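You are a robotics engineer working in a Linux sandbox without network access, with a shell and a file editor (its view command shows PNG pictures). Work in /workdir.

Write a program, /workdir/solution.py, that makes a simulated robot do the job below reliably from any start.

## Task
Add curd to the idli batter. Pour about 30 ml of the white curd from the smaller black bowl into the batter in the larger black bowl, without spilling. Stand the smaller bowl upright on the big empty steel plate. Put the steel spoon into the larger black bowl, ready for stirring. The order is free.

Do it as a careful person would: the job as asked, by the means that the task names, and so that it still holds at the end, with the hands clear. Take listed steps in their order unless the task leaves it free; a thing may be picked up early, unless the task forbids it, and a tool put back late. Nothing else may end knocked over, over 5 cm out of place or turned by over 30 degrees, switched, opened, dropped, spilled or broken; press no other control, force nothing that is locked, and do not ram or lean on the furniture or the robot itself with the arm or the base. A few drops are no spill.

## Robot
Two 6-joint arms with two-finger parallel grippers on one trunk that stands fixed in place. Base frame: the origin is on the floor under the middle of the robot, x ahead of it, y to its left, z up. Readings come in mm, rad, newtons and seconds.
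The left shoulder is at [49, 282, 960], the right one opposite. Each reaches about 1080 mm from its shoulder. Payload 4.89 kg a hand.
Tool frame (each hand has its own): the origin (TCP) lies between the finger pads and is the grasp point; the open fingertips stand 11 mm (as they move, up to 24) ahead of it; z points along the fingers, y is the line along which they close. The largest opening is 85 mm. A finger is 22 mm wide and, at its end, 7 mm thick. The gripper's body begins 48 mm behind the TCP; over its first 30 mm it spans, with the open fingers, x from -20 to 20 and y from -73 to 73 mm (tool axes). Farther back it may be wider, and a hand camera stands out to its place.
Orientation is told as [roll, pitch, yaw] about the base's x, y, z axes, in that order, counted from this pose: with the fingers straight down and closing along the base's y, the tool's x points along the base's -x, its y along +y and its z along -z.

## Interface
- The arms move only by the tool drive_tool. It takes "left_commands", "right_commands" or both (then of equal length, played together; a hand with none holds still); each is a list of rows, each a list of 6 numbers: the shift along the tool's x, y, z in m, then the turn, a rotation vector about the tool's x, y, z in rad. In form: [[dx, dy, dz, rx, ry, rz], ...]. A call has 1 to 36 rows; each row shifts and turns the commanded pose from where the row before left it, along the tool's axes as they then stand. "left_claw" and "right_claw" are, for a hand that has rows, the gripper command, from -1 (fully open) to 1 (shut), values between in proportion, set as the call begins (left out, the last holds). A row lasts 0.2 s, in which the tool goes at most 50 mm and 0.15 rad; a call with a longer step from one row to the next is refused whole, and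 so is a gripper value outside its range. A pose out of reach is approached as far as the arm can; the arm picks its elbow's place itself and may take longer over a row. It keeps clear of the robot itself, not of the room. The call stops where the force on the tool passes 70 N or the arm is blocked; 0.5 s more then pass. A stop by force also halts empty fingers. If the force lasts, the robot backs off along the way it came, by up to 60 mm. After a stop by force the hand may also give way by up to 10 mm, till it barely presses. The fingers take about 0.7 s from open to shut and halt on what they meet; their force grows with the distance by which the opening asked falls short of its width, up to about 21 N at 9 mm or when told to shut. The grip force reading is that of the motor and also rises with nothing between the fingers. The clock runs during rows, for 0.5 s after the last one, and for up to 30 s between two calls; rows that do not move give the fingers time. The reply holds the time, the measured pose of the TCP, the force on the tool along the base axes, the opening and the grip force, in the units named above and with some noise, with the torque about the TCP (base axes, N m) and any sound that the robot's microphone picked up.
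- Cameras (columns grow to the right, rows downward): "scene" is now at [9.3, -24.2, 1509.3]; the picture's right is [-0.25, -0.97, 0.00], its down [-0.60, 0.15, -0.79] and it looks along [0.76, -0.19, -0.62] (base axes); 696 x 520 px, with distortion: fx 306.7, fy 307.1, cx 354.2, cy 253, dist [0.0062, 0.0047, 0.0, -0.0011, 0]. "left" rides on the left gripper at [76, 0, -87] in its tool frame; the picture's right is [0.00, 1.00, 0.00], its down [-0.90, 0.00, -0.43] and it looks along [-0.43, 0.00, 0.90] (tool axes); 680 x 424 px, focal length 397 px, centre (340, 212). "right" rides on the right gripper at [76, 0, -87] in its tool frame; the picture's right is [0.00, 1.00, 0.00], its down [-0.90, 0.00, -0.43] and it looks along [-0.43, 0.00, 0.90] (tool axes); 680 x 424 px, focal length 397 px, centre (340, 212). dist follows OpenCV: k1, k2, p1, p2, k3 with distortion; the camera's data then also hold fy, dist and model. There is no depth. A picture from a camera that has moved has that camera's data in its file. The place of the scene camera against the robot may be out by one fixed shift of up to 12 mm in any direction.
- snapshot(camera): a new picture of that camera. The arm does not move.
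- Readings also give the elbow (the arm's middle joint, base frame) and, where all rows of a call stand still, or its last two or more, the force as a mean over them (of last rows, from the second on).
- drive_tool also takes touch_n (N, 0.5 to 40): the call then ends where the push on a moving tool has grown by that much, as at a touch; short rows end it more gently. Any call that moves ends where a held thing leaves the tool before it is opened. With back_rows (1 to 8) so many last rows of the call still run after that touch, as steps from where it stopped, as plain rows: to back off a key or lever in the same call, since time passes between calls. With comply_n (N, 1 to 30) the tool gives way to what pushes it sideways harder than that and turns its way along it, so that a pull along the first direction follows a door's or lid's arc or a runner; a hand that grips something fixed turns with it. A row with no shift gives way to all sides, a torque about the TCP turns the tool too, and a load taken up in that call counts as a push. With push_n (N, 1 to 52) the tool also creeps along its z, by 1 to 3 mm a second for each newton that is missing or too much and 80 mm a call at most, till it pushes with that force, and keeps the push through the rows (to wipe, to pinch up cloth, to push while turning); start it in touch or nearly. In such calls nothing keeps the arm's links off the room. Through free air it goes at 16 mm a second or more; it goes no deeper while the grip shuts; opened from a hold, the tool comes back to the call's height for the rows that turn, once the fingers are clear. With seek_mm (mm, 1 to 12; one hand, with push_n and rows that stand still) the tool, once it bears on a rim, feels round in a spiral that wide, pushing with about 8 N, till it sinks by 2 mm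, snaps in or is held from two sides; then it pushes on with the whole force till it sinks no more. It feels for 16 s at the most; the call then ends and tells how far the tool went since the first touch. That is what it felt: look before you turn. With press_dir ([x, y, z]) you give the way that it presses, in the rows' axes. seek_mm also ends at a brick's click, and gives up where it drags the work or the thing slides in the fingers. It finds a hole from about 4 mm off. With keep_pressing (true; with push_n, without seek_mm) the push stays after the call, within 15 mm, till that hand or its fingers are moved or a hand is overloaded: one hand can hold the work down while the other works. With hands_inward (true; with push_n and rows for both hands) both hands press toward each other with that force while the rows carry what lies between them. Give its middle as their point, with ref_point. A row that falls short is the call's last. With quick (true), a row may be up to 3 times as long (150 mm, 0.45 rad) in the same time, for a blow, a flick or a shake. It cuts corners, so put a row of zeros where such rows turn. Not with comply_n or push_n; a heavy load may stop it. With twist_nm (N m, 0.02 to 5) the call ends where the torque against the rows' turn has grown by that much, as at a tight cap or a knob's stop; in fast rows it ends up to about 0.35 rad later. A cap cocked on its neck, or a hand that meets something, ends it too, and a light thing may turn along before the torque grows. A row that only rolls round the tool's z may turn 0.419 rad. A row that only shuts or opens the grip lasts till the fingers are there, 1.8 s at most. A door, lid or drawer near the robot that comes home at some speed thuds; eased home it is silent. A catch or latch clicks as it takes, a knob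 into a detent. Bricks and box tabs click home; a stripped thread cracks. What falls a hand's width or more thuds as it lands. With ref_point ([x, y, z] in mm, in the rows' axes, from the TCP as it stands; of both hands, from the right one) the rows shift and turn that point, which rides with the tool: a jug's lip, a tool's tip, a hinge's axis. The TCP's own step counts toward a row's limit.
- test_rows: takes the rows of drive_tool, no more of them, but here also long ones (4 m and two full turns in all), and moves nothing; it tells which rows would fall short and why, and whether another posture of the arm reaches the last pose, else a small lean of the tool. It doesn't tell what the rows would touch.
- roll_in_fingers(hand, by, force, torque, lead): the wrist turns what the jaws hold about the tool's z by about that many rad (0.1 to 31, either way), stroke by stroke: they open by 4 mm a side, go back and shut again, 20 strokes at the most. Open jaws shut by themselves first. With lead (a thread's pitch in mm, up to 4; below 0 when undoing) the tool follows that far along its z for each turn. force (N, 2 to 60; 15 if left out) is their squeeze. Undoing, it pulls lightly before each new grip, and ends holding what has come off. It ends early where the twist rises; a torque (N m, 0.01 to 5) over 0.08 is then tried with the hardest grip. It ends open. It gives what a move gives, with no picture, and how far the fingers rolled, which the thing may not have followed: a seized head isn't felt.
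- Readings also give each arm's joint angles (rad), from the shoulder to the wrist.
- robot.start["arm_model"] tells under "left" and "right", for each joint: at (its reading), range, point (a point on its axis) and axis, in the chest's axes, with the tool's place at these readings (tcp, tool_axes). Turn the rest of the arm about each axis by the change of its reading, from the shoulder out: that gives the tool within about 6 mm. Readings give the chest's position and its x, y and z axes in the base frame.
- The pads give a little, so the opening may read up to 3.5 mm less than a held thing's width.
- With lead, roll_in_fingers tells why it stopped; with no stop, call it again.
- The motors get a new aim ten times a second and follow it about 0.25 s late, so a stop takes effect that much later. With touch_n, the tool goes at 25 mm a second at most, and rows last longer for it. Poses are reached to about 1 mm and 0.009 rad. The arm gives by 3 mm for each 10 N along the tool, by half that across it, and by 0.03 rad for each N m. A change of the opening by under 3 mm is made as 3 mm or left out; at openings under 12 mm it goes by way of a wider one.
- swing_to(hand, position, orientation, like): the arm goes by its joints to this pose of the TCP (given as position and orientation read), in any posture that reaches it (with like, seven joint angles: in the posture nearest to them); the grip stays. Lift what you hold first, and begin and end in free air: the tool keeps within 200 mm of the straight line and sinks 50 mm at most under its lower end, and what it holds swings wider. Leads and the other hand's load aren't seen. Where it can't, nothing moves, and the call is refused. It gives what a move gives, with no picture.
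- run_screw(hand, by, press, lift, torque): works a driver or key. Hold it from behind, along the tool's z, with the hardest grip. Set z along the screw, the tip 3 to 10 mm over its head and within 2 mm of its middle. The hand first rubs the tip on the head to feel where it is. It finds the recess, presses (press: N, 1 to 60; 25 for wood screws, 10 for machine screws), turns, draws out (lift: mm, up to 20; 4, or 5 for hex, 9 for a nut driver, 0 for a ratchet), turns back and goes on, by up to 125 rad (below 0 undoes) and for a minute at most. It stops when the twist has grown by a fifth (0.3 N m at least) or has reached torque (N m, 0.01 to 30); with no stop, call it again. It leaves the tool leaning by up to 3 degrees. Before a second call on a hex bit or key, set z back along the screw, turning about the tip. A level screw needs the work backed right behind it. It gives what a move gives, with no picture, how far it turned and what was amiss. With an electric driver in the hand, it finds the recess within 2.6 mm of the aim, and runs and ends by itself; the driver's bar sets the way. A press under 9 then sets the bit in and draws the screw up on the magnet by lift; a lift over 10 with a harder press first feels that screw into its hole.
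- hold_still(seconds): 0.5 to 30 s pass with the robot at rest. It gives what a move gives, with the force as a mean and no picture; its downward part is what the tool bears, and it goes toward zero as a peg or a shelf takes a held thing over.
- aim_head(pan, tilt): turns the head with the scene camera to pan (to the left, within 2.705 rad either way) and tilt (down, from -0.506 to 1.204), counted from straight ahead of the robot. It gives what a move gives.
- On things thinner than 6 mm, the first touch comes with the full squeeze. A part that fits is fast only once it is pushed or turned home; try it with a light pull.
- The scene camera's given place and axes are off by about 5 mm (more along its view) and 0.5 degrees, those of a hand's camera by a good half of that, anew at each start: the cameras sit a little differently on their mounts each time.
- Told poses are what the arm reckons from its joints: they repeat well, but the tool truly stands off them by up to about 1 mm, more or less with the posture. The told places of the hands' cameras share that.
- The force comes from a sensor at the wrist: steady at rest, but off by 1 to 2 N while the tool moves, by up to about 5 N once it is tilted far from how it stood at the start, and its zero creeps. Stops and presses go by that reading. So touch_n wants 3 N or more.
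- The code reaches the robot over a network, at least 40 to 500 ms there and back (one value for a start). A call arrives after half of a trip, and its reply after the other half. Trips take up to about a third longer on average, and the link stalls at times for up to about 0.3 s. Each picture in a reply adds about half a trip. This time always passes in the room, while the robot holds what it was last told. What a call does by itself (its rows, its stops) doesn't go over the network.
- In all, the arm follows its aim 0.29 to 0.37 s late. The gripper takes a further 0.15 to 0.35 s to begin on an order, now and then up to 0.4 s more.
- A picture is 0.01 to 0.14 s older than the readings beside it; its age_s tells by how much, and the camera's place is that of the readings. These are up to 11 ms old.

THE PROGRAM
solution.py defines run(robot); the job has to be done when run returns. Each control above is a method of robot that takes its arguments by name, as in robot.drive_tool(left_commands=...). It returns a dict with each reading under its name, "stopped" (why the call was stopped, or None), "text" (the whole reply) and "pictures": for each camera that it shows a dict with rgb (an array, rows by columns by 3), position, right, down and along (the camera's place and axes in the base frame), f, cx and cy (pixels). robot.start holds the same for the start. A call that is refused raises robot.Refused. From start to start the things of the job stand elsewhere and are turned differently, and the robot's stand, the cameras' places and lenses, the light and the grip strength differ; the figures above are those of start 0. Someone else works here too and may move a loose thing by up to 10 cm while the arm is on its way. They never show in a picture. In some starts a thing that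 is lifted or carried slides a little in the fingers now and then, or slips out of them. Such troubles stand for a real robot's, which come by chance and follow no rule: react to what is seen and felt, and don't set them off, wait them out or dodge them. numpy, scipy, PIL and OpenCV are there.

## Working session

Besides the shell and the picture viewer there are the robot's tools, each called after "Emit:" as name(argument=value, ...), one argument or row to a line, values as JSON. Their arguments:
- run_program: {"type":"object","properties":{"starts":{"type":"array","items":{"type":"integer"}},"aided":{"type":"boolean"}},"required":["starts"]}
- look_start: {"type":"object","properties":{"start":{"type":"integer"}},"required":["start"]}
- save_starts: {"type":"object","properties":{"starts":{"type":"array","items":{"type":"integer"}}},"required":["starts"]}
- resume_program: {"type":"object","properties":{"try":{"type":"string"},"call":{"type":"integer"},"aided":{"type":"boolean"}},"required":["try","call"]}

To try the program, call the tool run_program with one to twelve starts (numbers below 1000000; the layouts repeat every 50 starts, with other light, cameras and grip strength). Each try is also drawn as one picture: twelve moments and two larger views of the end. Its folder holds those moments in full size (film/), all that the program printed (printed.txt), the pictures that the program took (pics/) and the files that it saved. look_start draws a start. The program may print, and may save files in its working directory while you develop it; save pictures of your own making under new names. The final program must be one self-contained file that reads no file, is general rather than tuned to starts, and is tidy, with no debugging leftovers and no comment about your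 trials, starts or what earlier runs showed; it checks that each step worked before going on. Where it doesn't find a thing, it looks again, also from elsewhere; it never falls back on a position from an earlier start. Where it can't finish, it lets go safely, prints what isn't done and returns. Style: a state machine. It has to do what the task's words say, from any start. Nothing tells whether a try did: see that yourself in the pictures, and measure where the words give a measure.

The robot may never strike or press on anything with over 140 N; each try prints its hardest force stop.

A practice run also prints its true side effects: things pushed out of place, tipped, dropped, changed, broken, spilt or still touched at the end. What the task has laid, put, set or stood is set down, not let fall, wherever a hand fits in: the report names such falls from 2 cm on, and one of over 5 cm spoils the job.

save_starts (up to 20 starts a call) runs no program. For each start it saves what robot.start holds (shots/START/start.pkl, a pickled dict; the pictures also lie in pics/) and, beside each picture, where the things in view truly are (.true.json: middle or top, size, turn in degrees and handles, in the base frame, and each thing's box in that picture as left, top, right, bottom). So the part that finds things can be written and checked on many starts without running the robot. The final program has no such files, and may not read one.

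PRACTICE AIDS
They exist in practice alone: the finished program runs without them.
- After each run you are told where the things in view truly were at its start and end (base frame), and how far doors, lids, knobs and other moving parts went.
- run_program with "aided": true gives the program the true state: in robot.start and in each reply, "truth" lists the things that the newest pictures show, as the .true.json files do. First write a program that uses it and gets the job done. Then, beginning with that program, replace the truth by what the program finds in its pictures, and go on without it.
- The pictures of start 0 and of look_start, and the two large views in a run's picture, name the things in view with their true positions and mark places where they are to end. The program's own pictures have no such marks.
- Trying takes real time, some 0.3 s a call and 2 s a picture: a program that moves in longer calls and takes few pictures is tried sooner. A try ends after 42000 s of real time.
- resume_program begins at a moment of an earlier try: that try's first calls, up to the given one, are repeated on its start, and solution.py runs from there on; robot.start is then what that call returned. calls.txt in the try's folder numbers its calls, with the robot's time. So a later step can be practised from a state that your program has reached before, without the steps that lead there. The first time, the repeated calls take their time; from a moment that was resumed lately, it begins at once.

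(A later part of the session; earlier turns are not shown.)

```bash
cd /workdir; cat dev/p3_job.py
```

```text
# ---------------------------------------------------------------- poses for the job

def wall_pinch(side, hand, depth):
    """The tool in the small bowl's frame, with the fingertips this deep along one of its four
    walls; hand (1 or -1) tells on which side of the fingers the camera is."""
    out = heading(side * np.pi / 2)
    lean = np.arctan(SMALL.slope)
    z = -np.sin(lean) * out - np.cos(lean) * UP
    y = hand * (np.cos(lean) * out - np.sin(lean) * UP)
    top = out * SMALL.rim + UP * SMALL.rim_height - z * WALL / 2
    return Pose(top + z * (depth - TIP), np.stack([np.cross(y, z), y, z], 1))


def pouring_corner(side, hand):
    """The bearing, in the small bowl's frame, of the corner across from the fingers that the camera overlooks."""
    return bearing(wall_pinch(side, hand, 0).R[:, 0] - heading(side * np.pi / 2))


def lip_of(corner):
    return heading(corner) * SMALL.rim / plan_radius(heading(corner)) + UP * SMALL.rim_height


def tilted_bowl(over, corner, way, tilt):
    """The small bowl, tilted toward the bearing way, with its corner over the middle of the large
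    bowl and its body just clear of that bowl's rim."""
    R = turn(heading(way + np.pi / 2) * tilt) @ turn(UP * (way - corner))
    place = over - R @ lip_of(corner)
    place[2] = over[2] + LARGE.rim_height + POUR_GAP - (SMALL.body() @ R.T)[:, 2].min()
    return Pose(place, R)


def dry_depth(surface, side):
    """How deep the fingertips can reach along a wall of the small bowl without touching the curd."""
    out, along = heading(side * np.pi / 2), heading((side + 1) * np.pi / 2)
    height = surface.middle
    for _ in range(3):
        height = surface.height(out * SMALL.inside(height) + np.outer((-11, 11), along)).max()
    return (SMALL.rim_height + WALL / 2 - height) * np.hypot(1, SMALL.slope)


def tilt_that_keeps(millilitres, runny):
    tilts, kept = (RUNNY_KEEPS if runny else THICK_KEEPS)[::-1].T
    return min(np.interp(millilitres, kept, tilts) * DEG, STEEPEST)


def handle_pinch(hand, place):
    """The tool in the spoon's frame, fingertips on the board; with hand 1 the camera is over the spoon's head."""
    return Pose(np.array([place, 0.0, TIP]), np.diag([hand, -hand, -1.0]))


def spoon_in_bowl(bowl, way):
    """The spoon with its head at the bottom of the large bowl and its handle just over the rim at the bearing way."""
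    rim = LARGE.rim / plan_radius(heading(way - bowl.yaw))
    slant = np.arctan2(LARGE.rim_height + WALL / 2 + SPOON_OVER_RIM - SPOON_TIP_HEIGHT, rim + SPOON_PAST_MIDDLE)
    R = turn(UP * (way + np.pi)) @ turn([0, slant, 0])
    tip = bowl.pose.p - heading(way) * SPOON_PAST_MIDDLE + UP * SPOON_TIP_HEIGHT
    return Pose(tip - R @ [SPOON_OUTLINE[-1, 0], 0, SPOON_HEIGHT], R)


CAMERA_BOX = np.array(list(itertools.product((60, 98), (-25, 25), (-70, -110))), float)


def hand_points(opening):
    """Points on the fingers, the gripper's body and the camera, in the tool frame."""
    fingers = finger_parts(opening)
    between = [(part[:-2] + part[2:]) / 2 for part in fingers]
    body = [(42 * x, 42 * y, z) for x, y in CIRCLE[::15] for z in (-80, -140)]
    return np.concatenate([*fingers, *between, body, CAMERA_BOX])


def room_around(bowl, points):
    """How far the points keep from a standing bowl."""
    local = bowl.pose.inverse()(points)
    return np.maximum(plan_radius(local) - bowl.shape.rim, local[:, 2] - bowl.shape.rim_height).min() - WALL / 2


# ---------------------------------------------------------------- the job

class Job:
    """The state machine. Each state is a method that returns the next state."""

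    def __init__(self, robot):
        self.robot = robot
        self.arm = Arm(robot, "left")
        self.eye = Eye(robot, self.arm)
        self.arm.lowest_wrist = BOARD_GUESS + CLEAR_WRIST
        self.large = self.small = self.plate = self.spoon = None    # where each was last seen
        self.held = None            # the held thing's pose in the tool frame
        self.pinch = None           # side and hand of the grip on the small bowl, while it is held
        self.homes = []             # where the held thing may be set down for the time being
        self.curd = None            # ml in the small bowl at first
        self.surface = None         # of the curd, when the small bowl last stood
        self.stirred = False        # whether the curd has lost its level, by a tilt or a fall
        self.pour_aims = list(POUR_AIMS)
        self.way = None             # bearing of the pour, and later of the spoon's handle
        self.open_tasks, self.failed = [POUR, STAND, MEASURE, LAY], []
        self.visits = Counter()

    def run(self):
        state = self.park
        while state:
            self.visits[state.__name__] += 1
            log(f"[{self.arm.time:.0f}]", state.__name__)
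            if self.visits[state.__name__] > MOST_VISITS and state != self.next_task:
                state = self.give_up
            try:
                state = state()
            except (Trouble, self.robot.Refused) as trouble:
                print(f"{state.__name__}: {trouble}")
                state = None if state == self.finish else self.recover
        for task in self.failed + self.open_tasks:
            print(f"Not done: {task}.")

    # ---- between the tasks

    def park(self):
        Arm(self.robot, "right").move([Pose(np.array(PARKING), FINGERS_DOWN)])
        return self.next_task

    def next_task(self):
        if STAND in self.open_tasks and self.plate is None:
            return self.find_plate
        if not self.open_tasks:
            return self.finish
        first_states = {POUR: self.find_batter, STAND: self.find_curd, MEASURE: self.check_pour, LAY: self.find_spoon}
        return first_states[self.open_tasks[0]]

    def recover(self):
        """Gets clear after a trouble, and goes on from what the hand still holds."""
        if self.held is not None:
            if self.holding():
                return self.put_back
            self.stirred = self.stirred or self.pinch is not None
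            self.note_release(self.on_board((self.arm.tool @ self.held).p))
        self.rise(CLEAR_HAND)
        return self.next_task

    def put_back(self):
        """Sets the held thing down where it was taken from. If that has failed, it tries the next
        place, and at last straight below."""
        home = self.homes.pop(0) if self.homes else None
        if self.pinch:
            self.level_bowl()
        if home:
            self.set_down(home)
        else:
            here = (self.arm.tool @ self.held).p
            self.arm.feel(self.arm.tool.shifted(UP * (self.eye.board - 8 - here[2])), 3)
            self.let_go(self.on_board(here))
        return self.next_task

    def give_up(self):
        """Leaves the present task undone."""
        if not self.open_tasks:
            return None
        self.close(self.open_tasks[0], done=False)
        return self.recover

    def finish(self):
        self.rise(CLEAR_HAND + 80)
        return None

    def close(self, task, done=True):
        self.open_tasks.remove(task)
        self.visits.clear()
        if not done:
            self.failed.append(task)

    # ---- moving and holding

    def rise(self, height):
        lift = self.eye.board + height - self.arm.tool.p[2]
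        if lift > 1:
            self.arm.move([self.arm.tool.shifted(UP * lift)], step=25)

    def holding(self):
        return self.arm.opening > (1.5 if self.pinch else 6.5)

    def check_hold(self):
        if not self.holding():
            raise Trouble("the held thing has left the fingers")

    def carry(self, pose):
        """Takes the held thing to a pose, high enough to pass over all that stands on the board."""
        self.arm.travel(pose @ self.held.inverse(), self.eye.board + CARRY, self.held, step=25, angle=0.09)
        self.check_hold()

    def set_down(self, pose):
        """Lowers the held thing till it is borne, near the given pose, and lets go of it."""
        self.carry(pose.shifted(UP * CARRY))
        tool = pose @ self.held.inverse()
        touched = self.arm.feel(tool.shifted(UP * 14), 5) or self.arm.feel(tool.shifted(-UP * 8), 1.5, 3.5)
        self.check_hold()
        log("set down", touched, self.arm.tool.p - tool.p, self.arm.force)
        if not touched or self.arm.tool.p[2] > tool.p[2] + 16:
            raise Trouble("the held thing found no proper ground")
        self.let_go(pose.p)

    def let_go(self, place):
        self.arm.grip(WALL_GAP if self.pinch else HANDLE_GAP)
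        self.note_release(place)
        self.back_off()

    def back_off(self):
        self.arm.move([self.arm.tool.shifted(-self.arm.tool.R[:, 2] * BACK_OFF)], step=12)

    def note_release(self, place):
        """Notes that the held thing is out of the hand, and where it should be now."""
        pose = upright(place, bearing((self.arm.tool @ self.held).R[:, 0]))
        if self.pinch:
            self.small = Bowl(SMALL, pose, None if self.stirred else self.small.level)
        else:
            self.spoon = pose
        self.held = self.pinch = None
        self.eye.forget_stands()

    def leftward(self, tools, opening):
        """A cost for how far the low parts of the hand swing out to the left, where tall utensils stand."""
        points = np.concatenate([tool(hand_points(opening)) for tool in tools])
        low = points[points[:, 2] < self.eye.board + 175]
        known = max(bowl.pose.p[1] for bowl in (self.small, self.large) if bowl)
        return max(0.0, low[:, 1].max(initial=-np.inf) - known - 60) / 40

    # ---- finding things

    def on_board(self, point):
        return np.array([point[0], point[1], self.eye.board])

    def search(self, find, places):
        """Looks over the board from one place after another until find(view, middle) gives something."""
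        for place, yaw in [(place, -0.2) for place in places] + [(place, 1.0) for place in WHOLE_BOARD]:
            view = self.eye.look_at(self.on_board(place), 400, yaw, None if self.held else 85)
            found = view and find(view, self.on_board(place))
            if found is not None:
                return found
        return None

    def locate_bowl(self, shape, last, yaw):
        """Finds a bowl and measures it from close by; gives it with that view, or None twice."""
        def find(view, around, reach=330):
            bowl = find_bowl(view, shape, around, reach) if shape == LARGE or not self.stirred else None
            if bowl:
                return self.eye.learn(view, bowl)
            return find_bowl(view, shape, around, reach, even=False) if shape == SMALL and self.curd else None

        for _ in range(3):
            last = last or self.search(find, [FAR_BOARD, NEAR_BOARD])
            if last is None:
                break
            view = self.eye.look_at(last.pose.p + UP * 30, 215, yaw, None if self.held else 85)
            bowl = view and find(view, last.pose.p, 130)
            if bowl and apart(bowl.pose.p, last.pose.p) < 30:
                return bowl, view
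            last = bowl
        return None, None

    def locate_batter(self, yaw):
        self.large, _ = self.locate_bowl(LARGE, self.large, yaw)
        return self.large is not None

    def locate_curd(self):
        """Finds the small bowl and measures how the curd lies in it."""
        for yaw in (1.4, -0.4):
            self.small, view = self.locate_bowl(SMALL, self.small, yaw)
            if self.small is None:
                return False
            level = self.small.level
            self.surface = Surface(level, np.zeros(2)) if level else curd_surface(view, self.small)
            if self.surface:
                return True
        return False

    def find_plate(self):
        self.plate = self.search(lambda view, around: find_plate(view, around, 220), [PLATE_SIDE])
        if self.plate is None:
            self.close(STAND, done=False)
        return self.next_task

    def find_batter(self):
        return self.find_curd if self.locate_batter(-1.2) else self.give_up

    def find_curd(self):
        if not self.locate_curd():
            return self.give_up
        self.curd = self.curd or self.surface.millilitres
        log("curd", self.curd, self.surface.millilitres, self.surface.slant / DEG)
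        return self.grip_bowl

    # ---- gripping the small bowl

    def best_way(self, held, corner, now):
        """The cost and bearing of the easiest way to pour, for a bowl whose corner points to the bearing now."""
        costs = []
        for way in now + np.arange(-150, 151, 30) * DEG:
            tools = [tilted_bowl(self.large.pose.p, corner, way, tilt) @ held.inverse()
                     for tilt in np.linspace(0, STEEPEST, 5)]
            costs.append((self.arm.strain(tools) + self.leftward(tools, 0) + 0.2 * abs(way - now), way))
        return min(costs)

    def plan_pinch(self):
        """The side, hand and depth that suit the grip and the pour best. Curd that is heaped
        against one corner is gripped from across it and poured over it."""
        plans = [(np.inf, 0, 0, 0.0)]
        for side, hand in itertools.product(range(4), (1, -1)):
            dry = dry_depth(self.surface, side)
            depth = float(np.clip(dry, *GRIP_DEPTHS))
            pinch = wall_pinch(side, hand, depth)
            tool = self.small.pose @ pinch
            back = tool.shifted(-tool.R[:, 2] * BACK_OFF)
            cost = self.arm.strain([back.shifted(UP * 60), back, tool, tool.shifted(UP * CARRY)])
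            if cost == np.inf or (self.large and room_around(self.large, tool(hand_points(WALL_GAP))) < 4):
                continue
            out = self.small.yaw + side * np.pi / 2
            cost += self.leftward([tool], WALL_GAP) + 3 * max(0.0, -np.sin(out) - 0.5)
            cost += 0.1 * (GRIP_DEPTHS[1] - depth) + max(0.0, depth - dry)
            if POUR in self.open_tasks:
                corner = pouring_corner(side, hand)
                cost += 12 * max(0.0, self.surface.slant - 0.2) * abs(wrap(corner - bearing(self.surface.rise)))
                cost += self.best_way(pinch.inverse(), corner, self.small.yaw + corner)[0]
            plans.append((cost, side, hand, depth))
        log("pinches", [(round(float(c), 1), s, h, round(d, 1)) for c, s, h, d in sorted(plans)[:3]])
        if min(plans)[0] == np.inf:
            raise Trouble("no grip on the small bowl is within reach")
        return min(plans)[1:]

    def grip_bowl(self):
        side, hand, depth = self.plan_pinch()
        pinch = wall_pinch(side, hand, depth)
        tool = self.small.pose @ pinch
        self.arm.travel(tool.shifted(-tool.R[:, 2] * BACK_OFF), self.eye.board + CLEAR_HAND, opening=WALL_GAP)
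        view = self.eye.look()
        seen = confirm_bowl(view, self.small, 6.0 if self.small.level else 1.0)
        if seen is None:
            raise Trouble("the small bowl is not where it was")
        self.small = self.eye.learn(view, seen) if seen.level and stands_out(seen) else seen
        tool = self.small.pose @ pinch
        self.arm.move([tool.shifted(-tool.R[:, 2] * 25)], step=15)
        blocked = self.arm.feel(tool, 4) and np.linalg.norm(self.arm.tool.p - tool.p) > 3
        if blocked or confirm_bowl(self.eye.look(), self.small) is None:
            self.back_off()
            raise Trouble("the small bowl's wall is not between the fingers")
        self.arm.grip(0)
        if not 1.5 < self.arm.opening < 7:
            self.arm.grip(WALL_GAP)
            self.back_off()
            raise Trouble("the fingers did not get the small bowl's wall")
        self.pinch, self.held = (side, hand), self.arm.tool.inverse() @ self.small.pose
        self.homes = [self.small.pose]
        if self.plate is not None:
            self.homes.append(upright(self.on_board(self.plate), self.small.yaw))
        return self.lift_bowl

    def lift_bowl(self):
        for lift, step in ((10, 5), (CARRY - 10, 25)):
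            self.arm.move([self.arm.tool.shifted(UP * lift)], step=step)
            self.watch_bowl()
            self.check_depth(SAFE_DEPTH)
        return self.aim if POUR in self.open_tasks else self.stand_bowl

    def watch_bowl(self):
        """Takes a picture and follows how the small bowl sits in the fingers. Gives the picture
        with that bowl masked out, and the curd's surface as it shows there."""
        self.check_hold()
        view = self.eye.look()
        if self.stirred:
            rim = PLAN * SMALL.rim + UP * SMALL.rim_height
            wet = np.linalg.norm(rim - lip_of(pouring_corner(*self.pinch)), axis=1) < 24
            view.hide((view.tool @ self.held)(rim[wet]), 14)
        held = follow_held_bowl(view, self.held, None if self.stirred else self.small.level)
        if held is None:
            raise Trouble("the small bowl is not seen in the fingers as it was")
        self.held = held
        log("held depth", self.depth(), turn_vector(self.held.R @ wall_pinch(*self.pinch, 0).R) / DEG)
        bowl = Bowl(SMALL, view.tool @ self.held)
        surface = curd_surface(view, bowl)
        view.hide(bowl.pose(SMALL.body()), 8)
        return view, surface

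    def depth(self):
        """How far the fingertips reach down the small bowl's wall."""
        return TIP + WALL / 2 - self.held(lip_of(self.pinch[0] * np.pi / 2))[2]

    def check_depth(self, least):
        if self.depth() < least:
            raise Trouble("the small bowl has slid toward the fingertips")

    # ---- pouring

    def pouring_tool(self, tilt):
        return tilted_bowl(self.large.pose.p, pouring_corner(*self.pinch), self.way, tilt) @ self.held.inverse()

    def present_tilt(self):
        return np.arccos((self.arm.tool @ self.held).R[2, 2].clip(-1, 1))

    def tilt_to(self, tilt, angle):
        now = self.present_tilt()
        tilts = np.linspace(now, tilt, 2 + int(abs(tilt - now) / (5 * DEG)))[1:]
        self.arm.move([self.pouring_tool(one) for one in tilts], step=12, angle=angle)

    def level_bowl(self):
        """Turns the small bowl upright over the large one and lets its lip drip off."""
        if self.present_tilt() > 15 * DEG:
            self.tilt_to(0.0, 0.08)
            self.arm.wait(2)

    def aim(self):
        """Brings the small bowl over the large one."""
        corner = pouring_corner(*self.pinch)
        cost, self.way = self.best_way(self.held, corner, bearing((self.arm.tool @ self.held).R @ heading(corner)))
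        log("way", self.way / DEG, cost)
        if cost == np.inf:
            raise Trouble("the pour is out of reach with this grip")
        self.carry(tilted_bowl(self.large.pose.p, corner, self.way, 0.0).shifted(UP * LOOK_LIFT))
        seen = confirm_bowl(self.watch_bowl()[0], self.large)
        self.check_depth(LEAST_DEPTH)
        if seen is None:
            return self.seek_batter
        self.large = replace(seen, pose=upright(self.on_board(seen.pose.p), seen.yaw))
        return self.pour

    def seek_batter(self):
        """Finds the large bowl anew, with the small one in the hand."""
        print("The large bowl is not where it was.")
        here = self.arm.tool @ self.held
        for shift in ((0, 0, 90), (-70, 0, 90), (0, -70, 90)):
            legs = self.arm.route(here.shifted(np.array(shift)) @ self.held.inverse(), 0, self.held)
            if legs:
                self.arm.move(*legs, step=25)
                seen = find_bowl(self.watch_bowl()[0], LARGE, self.large.pose.p, 150)
                if seen:
                    self.large = replace(seen, pose=upright(self.on_board(seen.pose.p), seen.yaw))
                    return self.aim
        return self.put_back

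    def pour(self):
        """Sees at a small tilt how runny the curd is. Then it tilts the small bowl in one smooth
        move to where it keeps all its curd but the amount wanted."""
        self.arm.move([self.pouring_tool(0.0)], step=15)
        self.stirred = True
        self.tilt_to(TEST_TILT, 0.06)
        view, surface = self.watch_bowl()
        self.check_depth(LEAST_DEPTH)
        if confirm_bowl(view, self.large) is None:
            self.level_bowl()
            return self.seek_batter
        runny = self.surface.slant < RUNNY_SLANT and (surface is None or surface.slant > RUNNY_SLANT)
        tilt = tilt_that_keeps(self.curd - self.pour_aims[0], runny)
        self.tilt_to(tilt, max(0.015, (tilt - TEST_TILT) / 33))
        self.arm.wait(4.5)
        log(f"[{self.arm.time:.1f}] POUR tilt", tilt / DEG, "runny", runny, surface and surface.slant / DEG, peek(self))
        self.level_bowl()
        self.close(POUR)
        self.watch_bowl()
        self.check_depth(SAFE_DEPTH)
        return self.stand_bowl if STAND in self.open_tasks else self.put_back

    def check_pour(self):
        """Measures what the small bowl has kept, and has more poured if that is too much."""
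        if not self.locate_curd():
            return self.give_up
        poured = self.curd - self.surface.millilitres - (BULGE if self.surface.slant > RUNNY_SLANT else 0.0)
        print(f"About {poured:.0f} ml of curd have been poured.")
        log("curd left", self.surface.millilitres, self.surface.slant / DEG)
        self.pour_aims.pop(0)
        if poured < LEAST_AMOUNT and self.pour_aims and POUR not in self.failed:
            self.open_tasks[:0] = [task for task in (POUR, STAND) if task not in self.failed]
        else:
            self.close(MEASURE, done=LEAST_AMOUNT <= poured <= MOST_AMOUNT)
        return self.next_task

    # ---- standing the small bowl on the plate

    def best_stand(self, place):
        """The small bowl's pose at a place, turned as suits the arm."""
        now = bearing((self.arm.tool @ self.held).R[:, 0])
        cost, yaw = min((self.arm.strain([upright(place + UP * height, yaw) @ self.held.inverse() for height in (170, 0)])
                         + 0.2 * abs(yaw - now), yaw) for yaw in now + np.arange(-150, 151, 30) * DEG)
        if cost == np.inf:
            raise Trouble("the plate is out of reach with this grip")
        return upright(place, yaw)

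    def stand_bowl(self):
        stand = self.best_stand(self.on_board(self.plate))
        self.carry(stand.shifted(UP * CARRY))
        if find_plate(self.watch_bowl()[0], stand.p, 20, least_seen=0.2) is None:
            self.carry(stand.shifted(UP * 170))
            self.plate = find_plate(self.watch_bowl()[0], stand.p, 130)
            if self.plate is None:
                raise Trouble("the plate is not where it was")
            if apart(self.plate, stand.p) > 20:
                return self.stand_bowl
        self.set_down(stand)
        return self.check_bowl

    def check_bowl(self):
        """Checks from above, and if need be from another side, that the small bowl stands on the plate."""
        for yaw in (0.8, -0.8):
            view = self.eye.look_at(self.small.pose.p + UP * 20, 330, yaw)
            bowl = view and confirm_bowl(view, self.small, 4.0)
            plate = find_plate(view, self.small.pose.p, 130) if view else None
            if bowl and plate is not None and apart(plate, bowl.pose.p) < 55:
                self.close(STAND)
                return self.next_task
        self.plate = None
        raise Trouble("the small bowl is not seen standing on the plate")

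    # ---- the spoon

    def find_spoon(self):
        if not self.locate_batter(0.6):
            return self.give_up
        places = [NEAR_BOARD, FAR_BOARD] if self.spoon is None else [self.spoon.p, NEAR_BOARD]
        self.spoon = self.search(lambda view, around: find_spoon(view, around, 260), places)
        return self.grip_spoon if self.spoon else self.give_up

    def best_rest(self, held, now):
        """The cost and bearing of the easiest place on the large bowl's rim for the handle, which points to the bearing now."""
        costs = []
        for way in self.large.yaw + np.arange(0, 360, 45) * DEG:
            tool = spoon_in_bowl(self.large, way) @ held.inverse()
            tools = [tool.shifted(UP * 70), tool]
            low_camera = max(0.0, self.eye.board + 80 - tool(CAMERA_BOX)[:, 2].min()) / 30
            costs.append((self.arm.strain(tools) + self.leftward(tools, HANDLE_GAP) + low_camera + 0.1 * abs(wrap(way - now)), way))
        return min(costs)

    def plan_handle_pinch(self, place):
        plans = []
        for hand in (1, -1):
            pinch = handle_pinch(hand, place)
            tool = self.spoon @ pinch
            cost = self.arm.strain([tool.shifted(UP * 110), tool]) + self.leftward([tool], HANDLE_GAP)
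            plans.append((cost + self.best_rest(pinch.inverse(), bearing(-self.spoon.R[:, 0]))[0], hand))
        log("spoon plans", np.array(plans).ravel())
        if min(plans)[0] == np.inf:
            raise Trouble("no grip on the spoon is within reach")
        return handle_pinch(min(plans)[1], place)

    def grip_spoon(self):
        pinch = self.plan_handle_pinch(HANDLE_PLACES[(self.visits["grip_spoon"] - 1) // 2 % len(HANDLE_PLACES)])
        above = Pose(self.spoon.p + UP * 115, self.spoon.R @ pinch.R)
        self.arm.travel(above, self.eye.board + CLEAR_HAND, opening=85)
        seen = find_spoon(self.eye.look(), self.spoon.p, 110)
        if seen is None:
            raise Trouble("the spoon is not where it was")
        moved = apart(seen.p, self.spoon.p) > 20 or seen.R[:, 0] @ self.spoon.R[:, 0] < 0.95
        self.spoon = seen
        if moved:
            return self.grip_spoon
        tool = self.spoon @ pinch
        self.arm.move([tool.shifted(UP * 75)], opening=HANDLE_GAP)
        if self.arm.feel(tool.shifted(UP * 12), 5) and self.arm.tool.p[2] > tool.p[2] + 15:
            raise Trouble("the fingers met something on their way to the spoon")
        self.spoon = confirm_spoon(self.eye.look(), self.spoon, 0.35)
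        if self.spoon is None:
            raise Trouble("the spoon is not under the fingers")
        tool = self.spoon @ pinch
        self.arm.move([tool.shifted(UP * 9)])
        touched = self.arm.feel(tool.shifted(-UP * 5), 1.0)
        log("touch", touched, self.arm.tool.p - tool.p, self.arm.force)
        if not touched or self.arm.tool.p[2] > tool.p[2] + 2.5:
            raise Trouble("the fingertips did not come down on the board beside the handle")
        self.arm.grip(0)
        log("shut", self.arm.tool.p - tool.p, self.arm.force, self.arm.opening)
        if not 7 < self.arm.opening < 13:
            self.arm.grip(HANDLE_GAP)
            raise Trouble("the fingers did not get the spoon's handle")
        self.held, self.homes = pinch.inverse(), [self.spoon]
        self.arm.move([self.arm.tool.shifted(UP * 12)], step=6)
        self.check_hold()
        return self.lay_spoon

    def lay_spoon(self):
        cost, self.way = self.best_rest(self.held, bearing(-(self.arm.tool @ self.held).R[:, 0]))
        log("rest", self.way / DEG, cost)
        if cost == np.inf:
            raise Trouble("the large bowl is out of reach with this grip")
        rest = spoon_in_bowl(self.large, self.way)
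        self.carry(rest.shifted(UP * 62))
        tool = rest @ self.held.inverse()
        self.arm.feel(tool, 4)
        self.check_hold()
        view = self.eye.look()
        log("laid", self.arm.force, self.arm.tool.p - tool.p, self.arm.opening, truth(self.eye, "steel spoon"))
        view.hide((view.tool @ self.held)(list(itertools.product((-68, 68), (-15, 15), (0, 8)))), 3)
        if self.arm.tool.p[2] > tool.p[2] + 12 or confirm_bowl(view, self.large, least_found=8) is None:
            return self.seek_batter_with_spoon
        self.let_go(self.spoon.p)
        return self.check_spoon

    def seek_batter_with_spoon(self):
        print("The large bowl is not where it was.")
        self.rise(CLEAR_HAND + 40)
        return self.lay_spoon if self.locate_batter(0.6) else self.give_up

    def check_spoon(self):
        """Checks from above, and if need be from another side, that the handle stands out of the large bowl."""
        self.rise(CLEAR_HAND + 30)
        for yaw in (0.6, -0.6):
            view = self.eye.look_at(self.large.pose.p + heading(self.way) * 45 + UP * 55, 230, yaw)
            if view and confirm_bowl(view, self.large) and handle_shows(view, self.large, self.way):
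                self.close(LAY)
                return self.next_task
        raise Trouble("the spoon is not seen in the large bowl")


def run(robot):
    Job(robot).run()
```

```bash
cd /workdir; cat dev/p1_vision.py
```

```text
"""Add curd to the idli batter.

The left hand does the job and its camera does all the seeing; the right hand is parked.
The small bowl is pinched by its wall and tilted step by step over the large one, while the
rise of the batter's level gauges what has been poured. The small bowl is then stood on the
steel plate, and the spoon is laid into the batter with its handle on the rim.

Lengths are in mm and angles in rad, in the base frame unless said otherwise.
"""
import itertools
from collections import Counter
from dataclasses import dataclass, replace

import cv2
import numpy as np
from scipy import ndimage
from scipy.spatial.transform import Rotation

UP = np.array([0.0, 0.0, 1.0])
FINGERS_DOWN = np.diag([-1.0, 1.0, -1.0])
DEG = np.pi / 180

TIP = 24.0                      # the nearly shut fingertips stand so far ahead of the TCP
WALL = 2.6                      # thickness of a bowl's wall
SQUARENESS = 2.8                # exponent of the bowls' superelliptic plan
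AREA_FACTOR = 3.476             # area of that plan over its half width squared
EDGE_BIAS = 0.35                # px by which blur moves an edge toward its dark side
PLATE_RADIUS, PLATE_HEIGHT = 123.0, 23.0
SPOON_OUTLINE = np.array([(-66, 3), (-59, 5), (-35, 5.1), (-10, 4.4), (12, 3.7), (30, 6),
                          (34, 9.8), (40, 12.5), (48, 13.5), (56, 12), (62, 8.5), (66, 2)])
SPOON_HEIGHT = 4.0
BOARD_GUESS = 870.0             # rough height of the board; the camera measures it

LEAST_AMOUNT, MOST_AMOUNT = 24.0, 40.0      # ml that pass as about 30
POUR_AIMS = (30.0, 30.0, 35.0)  # ml in all that the first pour and each further one aim at
# Curd stops flowing with so many ml left in the small bowl at these tilts (degrees).
THICK_KEEPS = np.array([(42, 95.0), (50, 78.0), (54.5, 70.0), (58, 64.0), (64, 56.0), (72, 47.5), (82, 39.0)])
RUNNY_KEEPS = np.array([(33, 80.0), (38.5, 63.5), (41, 57.0), (48, 41.0), (55.5, 27.5)])
TEST_TILT, STEEPEST = 30 * DEG, 82 * DEG
RUNNY_SLANT = 17 * DEG          # at the test tilt, only runny curd lies more slanted in its bowl
BULGE = 5.5                     # ml that a thick heap holds beyond the plane through its edge
POUR_GAP = 14.0                 # between the small bowl's underside and the large bowl's rim
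LOOK_LIFT = 20.0
WALL_GAP, HANDLE_GAP = 26.0, 24.0   # openings of the fingers for the bowl's wall and the spoon's handle
GRIP_DEPTHS = (14.0, 22.0)      # of the fingertips on the bowl's wall, as the curd allows
SAFE_DEPTH, LEAST_DEPTH = 12.0, 8.0     # with less, the grip is renewed before a carry, and before a pour
BACK_OFF = 45.0
HANDLE_PLACES = (-14.0, -4.0, -21.0, 5.0)   # for the grip along the spoon, in the order tried
SPOON_PAST_MIDDLE, SPOON_TIP_HEIGHT, SPOON_OVER_RIM = 12.0, 7.0, 10.0
CARRY, CLEAR_HAND, CLEAR_WRIST = 78.0, 120.0, 205.0     # heights over the board
MOST_VISITS = 7

PARKING = (340.0, -480.0, 1250.0)
FAR_BOARD, NEAR_BOARD, PLATE_SIDE = (800, 190), (610, 150), (620, -170)
WHOLE_BOARD = [(600, 100), (780, 200), (620, -200), (800, -50), (560, 280), (880, 250), (500, -50)]

POUR = "pouring about 30 ml of curd into the batter"
STAND = "standing the small bowl on the steel plate"
MEASURE = "making sure of the amount poured"
LAY = "putting the spoon into the large bowl"


def log(*words):
    print(*(np.round(w, 2) if isinstance(w, (float, np.ndarray, np.floating)) else w for w in words))


# ---------------------------------------------------------------- geometry

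def turn(vector):
    """The rotation matrix of a rotation vector."""
    return cv2.Rodrigues(np.asarray(vector, float))[0]


def turn_vector(matrix):
    return Rotation.from_matrix(matrix).as_rotvec()


def heading(angle):
    return np.array([np.cos(angle), np.sin(angle), 0.0])


def bearing(vector):
    return np.arctan2(vector[1], vector[0])


def wrap(angle, period=2 * np.pi):
    return (angle + period / 2) % period - period / 2


def apart(a, b):
    """Horizontal distance between two points."""
    return float(np.hypot(a[0] - b[0], a[1] - b[1]))


@dataclass(frozen=True)
class Pose:
    p: np.ndarray
    R: np.ndarray

    def __call__(self, points):
        return np.asarray(points) @ self.R.T + self.p

    def __matmul__(self, other):
        return Pose(self(other.p), self.R @ other.R)

    def inverse(self):
        return Pose(-self.R.T @ self.p, self.R.T)

    def shifted(self, shift):
        return Pose(self.p + shift, self.R)

    def toward(self, other, part):
        """The pose that lies this part of the way to the other."""
        return Pose(self.p + part * (other.p - self.p),
                    turn(part * turn_vector(other.R @ self.R.T)) @ self.R)


def upright(point, yaw):
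    return Pose(np.asarray(point, float), turn(UP * yaw))


def finger_parts(opening):
    """Corner points of the two fingers and of their links, in the tool frame."""
    half = opening / 2
    tip = TIP - 13 * (opening / 85) ** 2
    finger = [(11, half, tip), (11, half + 7, tip), (12, half + 14, tip - 11), (12, half + 14, tip - 40), (12, half, tip - 40)]
    link = [(14, half, tip - 40), (14, half + 17, tip - 40), (18, half + 24, tip - 48), (20, 0.6 * half + 46, -48), (20, half, -48)]
    return [np.array([(sx * x, sy * y, z) for x, y, z in part for sx in (-1, 1)]) for part in (finger, link) for sy in (-1, 1)]


# ---------------------------------------------------------------- pictures

class View:
    """One picture of the hand camera, with its pose and the parts that the hand hides."""

    def __init__(self, picture, camera, tool, opening):
        self.camera, self.tool = camera, tool
        self.f = picture["f"]
        self.centre = np.array([picture["cx"], picture["cy"]]) - 0.5
        self.rgb = np.asarray(picture["rgb"], np.float32) / 255
        self.grey = self.rgb.mean(2)
        self.light = self.grey ** 1.6
        self.bright = np.percentile(self.grey, 85)
        self.free = np.zeros(self.grey.shape, np.uint8)
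        self.free[3:-3, 3:-3] = 1
        for part in finger_parts(opening):
            self.hide(tool(part), 5)

    def project(self, points):
        local = (np.asarray(points) - self.camera.p) @ self.camera.R
        return self.centre + self.f * local[..., :2] / np.maximum(local[..., 2:], 1.0)

    def on_plane(self, pixels, height):
        flat = (np.asarray(pixels, float) - self.centre) / self.f
        rays = np.concatenate([flat, np.ones_like(flat[..., :1])], -1) @ self.camera.R.T
        return self.camera.p + rays * (height - self.camera.p[2]) / np.minimum(rays[..., 2:], -1e-3)

    def hide(self, points, margin):
        hull = cv2.convexHull(self.project(points).clip(-9000, 9000).round().astype(np.int32))
        cv2.fillConvexPoly(self.free, hull, 0)
        cv2.polylines(self.free, [hull], True, 0, 2 * margin)

    def sample(self, image, pixels, order=1):
        return ndimage.map_coordinates(image, [pixels[..., 1], pixels[..., 0]], order=order)

    def sees(self, pixels):
        return self.sample(self.free, pixels, 0) > 0

    def from_above(self, image, centre, reach, step):
        """The image redrawn on the level plane through centre: rows run along y, columns along x."""
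        ticks = np.arange(-reach, reach + step / 2, step)
        x, y = np.meshgrid(ticks, ticks)
        points = centre + np.stack([x, y, np.zeros_like(x)], -1)
        pixels = self.project(points).astype(np.float32)
        shrink = step * self.f / np.linalg.norm(centre - self.camera.p)
        smooth = cv2.GaussianBlur(image, (0, 0), max(0.5, 0.45 * shrink))
        return cv2.remap(smooth, pixels, None, cv2.INTER_LINEAR), self.sees(pixels), points


def sum_along(maps, points, normals, step):
    """For each place of the maps, the mean edge evidence along an outline laid around it."""
    reach = int(np.abs(points).max() / step) + 2
    size = maps[0].shape
    padded = [cv2.copyMakeBorder(one, reach, reach, reach, reach, cv2.BORDER_CONSTANT) for one in maps]
    total = np.zeros(size, np.float32)
    layers = np.round(normals / np.pi * len(maps)).astype(int) % len(maps)
    for (column, row), layer in zip(np.round(points / step).astype(int) + reach, layers):
        total += padded[layer][row:row + size[0], column:column + size[1]]
    return total / len(points)


# ---------------------------------------------------------------- bowls

ROUND = np.linspace(0, 2 * np.pi, 120, endpoint=False)
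CIRCLE = np.stack([np.cos(ROUND), np.sin(ROUND)], 1)
PLAN = np.pad(CIRCLE / np.linalg.norm(CIRCLE, SQUARENESS, axis=1, keepdims=True), ((0, 0), (0, 1)))
ALONG_PLAN = np.roll(PLAN, -1, 0) - np.roll(PLAN, 1, 0)


def plan_radius(points):
    return (abs(points[..., 0]) ** SQUARENESS + abs(points[..., 1]) ** SQUARENESS) ** (1 / SQUARENESS)


@dataclass(frozen=True)
class Shape:
    """A rounded square bowl with a conical wall. Its frame lies in the middle of its foot."""
    name: str
    rim: float          # half width of the rim's centre line
    rim_height: float
    slope: float        # half width that the wall gains with each mm of height
    foot: float         # half width of the foot

    def inside(self, height):
        return self.rim - WALL / 2 * np.hypot(1, self.slope) + self.slope * (height - self.rim_height)

    def body(self):
        """Points on the outside."""
        knee = 0.28 * self.rim_height
        rings = [(self.rim + WALL / 2, self.rim_height + WALL / 2),
                 (self.inside(knee) + WALL, knee), (self.foot, 0.0)]
        return np.concatenate([PLAN[::5] * half + UP * height for half, height in rings])

    def millilitres(self, low, high):
        a, b = self.inside(low), self.inside(high)
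        return AREA_FACTOR * (a * a + a * b + b * b) / 3 * (high - low) / 1000


SMALL = Shape("small black bowl", 43.7, 42.75, 0.41, 22.0)
LARGE = Shape("large black bowl", 54.7, 49.7, 0.447, 28.0)


@dataclass(frozen=True)
class Bowl:
    shape: Shape
    pose: Pose
    level: float = None     # height of a level content over the foot; None if it lies uneven
    rim_found: int = 0      # outline points that the picture confirmed
    level_found: int = 0
    match: float = 0.0      # their share of those in sight
    black: float = 0.0      # share of the rim in sight that shows black

    @property
    def yaw(self):
        return bearing(self.pose.R[:, 0])


def bowl_edges(view, bowl):
    """The edges that a bowl should show, in three runs: the rim's outside, the rim's inside where
    it hides the content, and the content's shore. Gives their pixels, their normals (from dark
    to bright) and which of them are in sight."""
    shape = bowl.shape
    eye = bowl.pose.inverse()(view.camera.p)
    level = bowl.level if bowl.level is not None else shape.rim_height - 6
    line = PLAN * shape.rim + UP * shape.rim_height
    shore = PLAN * shape.inside(level) + UP * level
    aside = np.cross(line - eye, ALONG_PLAN)
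    aside *= WALL / 2 / np.linalg.norm(aside, axis=1, keepdims=True)

    def seen_at(points, height):
        return plan_radius(eye + (points - eye) * ((height - eye[2]) / (points[:, 2:] - eye[2])))

    under = PLAN * (shape.rim - 11 * shape.slope) + UP * (shape.rim_height - 10)
    even = bowl.level is not None
    in_sight = np.concatenate([seen_at(under, shape.rim_height) < shape.rim - 1.0,
                               seen_at(line - aside, level) < shape.inside(level) + (-2.0 if even else 1.0),
                               (seen_at(shore, shape.rim_height) < shape.rim - 3.0) & even])
    points = np.concatenate([line + aside, line - aside, shore])
    pixels = view.project(bowl.pose(points))
    tangents = view.project(bowl.pose(points + np.tile(ALONG_PLAN, (3, 1)))) - pixels
    normals = np.stack([-tangents[:, 1], tangents[:, 0]], 1)
    normals /= np.linalg.norm(normals, axis=1, keepdims=True)
    normals[len(PLAN):] *= -1
    return pixels - EDGE_BIAS * normals, normals, in_sight


def nearest_edges(view, pixels, normals, reach):
    """Along each normal, the steepest rise of brightness within reach px. Gives how far off it
    lies, whether it is a clear one, and whether that stretch of the picture is free."""
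    steps = np.arange(-reach - 2, reach + 2.01, 0.25)
    path = pixels[:, None] + normals[:, None] * steps[:, None]
    profile = view.sample(view.light, path)
    rise = 4 * ndimage.gaussian_filter1d(profile, 3, axis=1, order=1)
    best = rise[:, 8:-8].argmax(1) + 8
    rows = np.arange(len(best))
    before, peak, after = (rise[rows, best + k] for k in (-1, 0, 1))
    offset = steps[best] + 0.125 * ((before - after) / np.minimum(before - 2 * peak + after, -1e-9)).clip(-1, 1)
    dark, bright = profile[rows, best - 8], profile[rows, best + 8]
    clear = (peak >= before) & (peak >= after) & (peak > 0.02) & (bright > 1.8 * dark)
    return offset, clear, view.sees(path[:, ::4]).all(1)


def fit_bowl(view, vary, spread, reaches):
    """Fits the bowl vary(x) to the picture's edges, from x = 0; spread tells how far each x may be off."""
    spread = np.asarray(spread, float)
    x = np.zeros(len(spread))
    for reach in reaches:
        pixels, normals, in_sight = bowl_edges(view, vary(x))
        offset, clear, free = nearest_edges(view, pixels, normals, reach)
        use = in_sight & clear & free
        slopes = np.stack([((bowl_edges(view, vary(x + 0.01 * step))[0] - pixels) * normals).sum(1)[use] / 0.01
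                           for step in np.diag(spread)], 1)
        change = np.zeros(len(x))
        for scale in (reach, reach / 3, reach / 6, reach / 6):
            weight = 1 / (1 + ((offset[use] - slopes @ change) / scale) ** 2) / max(scale, 1.0) ** 2
            change = np.linalg.solve(slopes.T * weight @ slopes + np.eye(len(x)),
                                     slopes.T * weight @ offset[use] - x / spread)
        x += change * spread
    bowl = vary(x)
    pixels, normals, in_sight = bowl_edges(view, bowl)
    offset, clear, free = nearest_edges(view, pixels, normals, 2)
    found = (in_sight & clear & free & (abs(offset) < 1.0)).reshape(3, -1)
    rim = view.project(bowl.pose(PLAN * (bowl.shape.rim - 0.3) + UP * bowl.shape.rim_height))
    black = view.sample(view.grey, rim[view.sees(rim)]) < 0.5 * view.bright
    return replace(bowl, rim_found=int(found[:2].sum()), level_found=int(found[2].sum()),
                   match=found.sum() / max((in_sight & free).sum(), 1), black=black.sum() / max(black.size, 1))


def edge_count(view, bowl):
    """How many of a bowl's outline points lie on sharp edges of the picture."""
    pixels, normals, in_sight = bowl_edges(view, bowl)
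    offset, clear, free = nearest_edges(view, pixels, normals, 3)
    return np.exp(-(offset / 1.5) ** 2)[in_sight & clear & free].sum()


def edge_score(view, bowl):
    """How well the picture's dark-to-bright edges agree, roughly, with a bowl's."""
    pixels, normals, in_sight = bowl_edges(view, bowl)
    width = 2.5 * view.f / np.linalg.norm(bowl.pose.p - view.camera.p)
    dark, bright = (view.sample(view.grey, pixels + side * width * normals) for side in (-1, 1))
    return ((bright - dark) / (bright + dark + 0.1)).clip(-0.4, 0.4)[in_sight & view.sees(pixels)].sum()


def fit_standing_bowl(view, guess, reaches=(6, 4, 2, 2), height_spread=6.0):
    def vary(x):
        level = None if guess.level is None else guess.level + x[4]
        return Bowl(guess.shape, upright(guess.pose.p + x[:3], guess.yaw + x[3]), level)
    return fit_bowl(view, vary, (8, 8, height_spread, 0.2, 5), reaches)


def ringed_patches(view, shape, around, reach):
    """The likeliest places for a bowl: where a bright patch lies in a dark ring of its size."""
    step = 3.0
    grey, free, points = view.from_above(view.grey, around + UP * (shape.rim_height - 5), reach + 70, step)
    darkest = cv2.erode(grey, np.ones((5, 5), np.uint8))
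    in_sight = sum_along([free.astype(np.float32)], shape.rim * CIRCLE, ROUND, step)
    ring = sum_along([darkest * free], shape.rim * CIRCLE, ROUND, step) / np.maximum(in_sight, 0.01)
    width = (int(0.8 * shape.rim / step),) * 2
    patch = cv2.blur(grey * free, width) / np.maximum(cv2.blur(free.astype(np.float32), width), 0.5)
    score = (patch - ring) / (patch + ring + 0.2) * (in_sight > 0.4)
    score[np.linalg.norm(points[..., :2] - around[:2], axis=-1) > reach] = 0
    peaks = np.argwhere((score == ndimage.maximum_filter(score, 11)) & (score > 0.2))
    return [points[tuple(peak)][:2] for peak in sorted(peaks, key=lambda peak: -score[tuple(peak)])[:4]]


def find_bowl(view, shape, around, reach, even=True):
    """The best match for a bowl of this shape standing within reach of a point, or None."""
    found = []
    level = shape.rim_height - 15 if even else None
    for middle in ringed_patches(view, shape, around, reach):
        guess = Bowl(shape, upright([*middle, around[2]], 0.0), level)
        for ticks, yaws in (((-10, -5, 0, 5, 10), (0, 0.39, 0.79, 1.18)), ((-2.5, 0, 2.5), (-0.15, 0, 0.15))):
            guess = max((replace(guess, pose=upright(guess.pose.p + (dx, dy, 0), guess.yaw + yaw))
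                         for dx, dy, yaw in itertools.product(ticks, ticks, yaws)),
                        key=lambda bowl: edge_score(view, bowl))
        scale = view.f / np.linalg.norm(guess.pose.p - view.camera.p)
        bowl = fit_standing_bowl(view, guess, (max(3, round(5 * scale)), max(3, round(3 * scale)), 2, 2))
        if stands_out(bowl) and abs(bowl.pose.p[2] - around[2]) < 20:
            found.append(bowl)
    return max(found, key=lambda bowl: bowl.rim_found + bowl.level_found, default=None)


def stands_out(bowl):
    if bowl.level is None:
        return bowl.rim_found >= 45 and bowl.black > 0.7
    return (bowl.rim_found >= 28 and bowl.level_found >= 35 and bowl.match > 0.6
            and 10 < bowl.level < bowl.shape.rim_height - 2)


def confirm_bowl(view, bowl, height_spread=1.0, least_found=20):
    """The bowl as the picture shows it, perhaps in part only, if it stands about as given; or None."""
    seen = fit_standing_bowl(view, bowl, (12, 7, 4, 2, 2), height_spread)
    log("confirm", bowl.shape.name[:5], seen.pose.p - bowl.pose.p, seen.level, seen.rim_found, seen.level_found, seen.match, seen.black)
    there = seen.rim_found + seen.level_found >= least_found and seen.black > 0.6 and apart(seen.pose.p, bowl.pose.p) < 8
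    return seen if there else None


def follow_held_bowl(view, held, level):
    """The small bowl's pose in the tool frame, after any slide between the pads; None if it doesn't show."""
    tips = UP * (TIP - 6)

    def fit(way, slide):
        def vary(x):
            spin = turn(x[3:6])
            return Bowl(SMALL, view.tool @ Pose(tips - spin @ tips + x[:3] + way * (slide + x[6]), spin) @ held, level)
        return fit_bowl(view, vary, (0.5, 0.4, 0.5, 0.01, 0.005, 0.004, 4.0), (7, 4, 2, 2))

    ways = [np.array([np.sin(angle), 0.0, np.cos(angle)]) for angle in (0.0, 0.4, 0.8)]
    steepest_first = sorted(ways, key=lambda way: view.tool.R[2] @ way)
    fits = [fit(way, slide) for way in steepest_first for slide in (0, 3, 6, 9, 12, 15)]
    counts = np.array([edge_count(view, bowl) for bowl in fits])
    log("follow", counts.astype(int))
    if counts.max() < 10:
        return None
    return view.tool.inverse() @ fits[np.argmax(counts > 0.85 * counts.max())].pose


# ---------------------------------------------------------------- the curd

def bottom_height(radius):
    """How high the small bowl's inside lies at this half width."""
    return np.maximum(WALL, (radius - SMALL.inside(0)) / SMALL.slope)


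@dataclass(frozen=True)
class Surface:
    """The curd's surface, as a plane in the small bowl's frame."""
    middle: float
    rise: np.ndarray

    def height(self, points):
        return self.middle + points[..., :2] @ self.rise

    @property
    def slant(self):
        return np.arctan(np.linalg.norm(self.rise))

    @property
    def millilitres(self):
        grid = np.stack(np.meshgrid(*[np.arange(-44.0, 45.0)] * 2), -1)
        depth = np.minimum(self.height(grid), SMALL.rim_height + WALL / 2) - bottom_height(plan_radius(grid))
        return depth.clip(0).sum() / 1000


def curd_surface(view, bowl):
    """The plane through the line where the white curd meets the small bowl's black inside, or None."""
    radii = np.arange(SMALL.inside(SMALL.rim_height - 2), 0, -0.12)
    points = PLAN[:, None] * radii[:, None] + UP * bottom_height(radii)[:, None]
    eye = bowl.pose.inverse()(view.camera.p)
    at_rim = eye + (points - eye) * (SMALL.rim_height - eye[2]) / (points[..., 2:] - eye[2])
    pixels = view.project(bowl.pose(points))
    in_sight = (plan_radius(at_rim) < SMALL.rim - 3) & view.sees(pixels)
    if not in_sight.any():
        return None
    grey = view.sample(view.grey, pixels)
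    black, white = np.percentile(grey[in_sight], (2, 85))
    bare = in_sight & (grey < black + 0.36 * (white - black))
    first = np.minimum(len(radii) - bare[:, ::-1].argmax(1), len(radii) - 1)
    rays = np.arange(len(PLAN))
    shore = points[rays, first][bare.any(1) & (in_sight & ~bare)[rays, first]]
    if len(shore) < 15 or white < 2 * black:
        return None
    terms, weight = np.column_stack([np.ones(len(shore)), shore[:, :2]]), np.ones(len(shore))
    for scale in (6, 3, 1.5, 1.5, 1.5, 1.5):
        plane = np.linalg.solve(terms.T * weight @ terms + np.diag([0, 1, 1]), terms.T * weight @ shore[:, 2])
        weight = 1 / (1 + ((shore[:, 2] - terms @ plane) / scale) ** 2)
    log("surface", len(shore), weight.mean(), plane[0], np.arctan(plane[1:]) / DEG)
    return Surface(plane[0], plane[1:]) if weight.mean() > 0.4 else None


# ---------------------------------------------------------------- plate and spoon

def edge_maps(image, free, directions, full):
    """For each direction, how clearly (0 to 1) an edge runs across it at each place of a colour image."""
    logged = np.log(image + 0.08)
    gx, gy = (cv2.Sobel(logged, cv2.CV_32F, *order, scale=0.125) for order in ((1, 0), (0, 1)))
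    xx, xy, yy = ((a * b).mean(2) for a, b in ((gx, gx), (gx, gy), (gy, gy)))
    strength = np.sqrt(xx + yy)
    angle = 0.5 * np.arctan2(2 * xy, xx - yy)
    clear = (strength / full).clip(0, 1) * cv2.erode(free.astype(np.uint8), np.ones((3, 3), np.uint8))
    return [(clear * np.cos(angle - direction) ** 8).astype(np.float32) for direction in directions], clear


DIRECTIONS = np.arange(12) * np.pi / 12


def find_plate(view, around, reach, least_seen=0.45):
    """The middle of the big steel plate's foot within reach of a point on the board, or None."""
    step = 2.0
    image, free, points = view.from_above(view.rgb, around + UP * PLATE_HEIGHT, reach + PLATE_RADIUS + 9, step)
    maps, _ = edge_maps(image, free, DIRECTIONS, 0.04)
    maps = [cv2.dilate(one, np.ones((2, 2), np.uint8)) for one in maps]
    in_sight = sum_along([free.astype(np.float32)], PLATE_RADIUS * CIRCLE, ROUND, step)
    along = np.max([sum_along(maps, (PLATE_RADIUS + more) * CIRCLE, ROUND, step) for more in (-2, 0, 2)], 0)
    across = sum_along(maps, PLATE_RADIUS * CIRCLE, ROUND + np.pi / 2, step)
    coloured = ((image.max(2) - image.min(2)) > 0.4 * image.max(2) + 0.05) & free
    filled = cv2.blur(coloured.astype(np.float32), (int(PLATE_RADIUS * 1.3 / step),) * 2)
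    score = (along - across) / np.maximum(in_sight, least_seen) - filled
    score[np.linalg.norm(points[..., :2] - around[:2], axis=-1) > reach] = 0
    best = np.unravel_index(score.argmax(), score.shape)
    log("plate", score[best], in_sight[best])
    return points[best] - UP * PLATE_HEIGHT if score[best] > 0.72 else None


def spoon_outline(grow=0.0):
    """Points along the spoon's outline (x toward its head) and the directions of their normals."""
    corners = np.concatenate([SPOON_OUTLINE, SPOON_OUTLINE[::-1] * [1, -1], SPOON_OUTLINE[:1]])
    lengths = np.linalg.norm(np.diff(corners, axis=0), axis=1) * np.where(corners[1:, 0] + corners[:-1, 0] > 60, 2, 1)
    marks = np.concatenate([[0], lengths.cumsum()])
    at = np.linspace(0, marks[-1], 80, endpoint=False)
    points = np.stack([np.interp(at, marks, corners[:, k]) for k in (0, 1)], 1)
    tangents = np.roll(points, -1, 0) - np.roll(points, 1, 0)
    normals = np.arctan2(tangents[:, 0], -tangents[:, 1])
    return points + grow * np.stack([np.cos(normals), np.sin(normals)], 1), normals


def match_outline(view, middle, reach, step, yaws, part=slice(None), least_seen=1.0, loneliness=0.6):
    """The best score and pose for a part of the spoon's outline within reach of a point, at that
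    point's height. Loneliness is the weight of having nothing but bare board around it."""
    image, free, points = view.from_above(view.rgb, middle, reach + 80, step)
    maps, clear = edge_maps(image, free, DIRECTIONS, 0.035 * step ** 0.5)
    if step > 1:
        maps = [cv2.dilate(one, np.ones((2, 2), np.uint8)) for one in maps]
    busy = np.where(free, np.maximum(clear, image.mean(2) < 0.4 * view.bright), 0.5 * least_seen).astype(np.float32)
    outside = np.linalg.norm(points[..., :2] - middle[:2], axis=-1) > reach
    outline, normals = (one[part] for one in spoon_outline())
    margin = spoon_outline(11.0)[0][part][::2]
    best = (-np.inf, None)
    for yaw in yaws:
        spin = turn(UP * yaw)[:2, :2].T
        score = sum_along(maps, outline @ spin, normals + yaw, step)
        if least_seen < 1:
            score /= np.maximum(sum_along([free.astype(np.float32)], outline @ spin, normals, step), least_seen)
        score -= loneliness * sum_along([busy], margin @ spin, normals[::2], step)
        score[outside] = -1
        place = np.unravel_index(score.argmax(), score.shape)
        if score[place] > best[0]:
            best = (score[place], upright(points[place], yaw))
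    return best


def confirm_spoon(view, spoon, least_seen):
    """The bettered pose of the spoon if it lies on the board about as given, or None."""
    yaws = bearing(spoon.R[:, 0]) + np.arange(-4, 4.1, 0.5) * DEG
    score, seen = match_outline(view, spoon.p + UP * SPOON_HEIGHT, 6, 0.8, yaws, least_seen=least_seen)
    log("spoon", score, seen.p - spoon.p)
    return seen.shifted(-UP * SPOON_HEIGHT) if score > 0.45 else None


def find_spoon(view, around, reach):
    """The pose of the steel spoon (x toward its head) lying within reach of a point, or None."""
    _, rough = match_outline(view, around + UP * SPOON_HEIGHT, reach, 2.0, np.arange(0, 360, 4) * DEG)
    return confirm_spoon(view, rough.shifted(-UP * SPOON_HEIGHT), 1.0)


def handle_shows(view, bowl, way):
    """Whether the spoon's handle runs out over the large bowl's rim near the bearing way."""
    outline = spoon_outline()[0]
    handle = (-60 < outline[:, 0]) & (outline[:, 0] < -5)
    middle = bowl.pose.p + heading(way) * 35 + UP * (LARGE.rim_height + 6)
    score, seen = match_outline(view, middle, 24, 0.8, way + np.pi + np.arange(-24, 24.1, 1.5) * DEG, handle, loneliness=0)
    log("handle", score, seen.p - middle, wrap(bearing(seen.R[:, 0]) - way - np.pi) / DEG)
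    return score > 0.5
```

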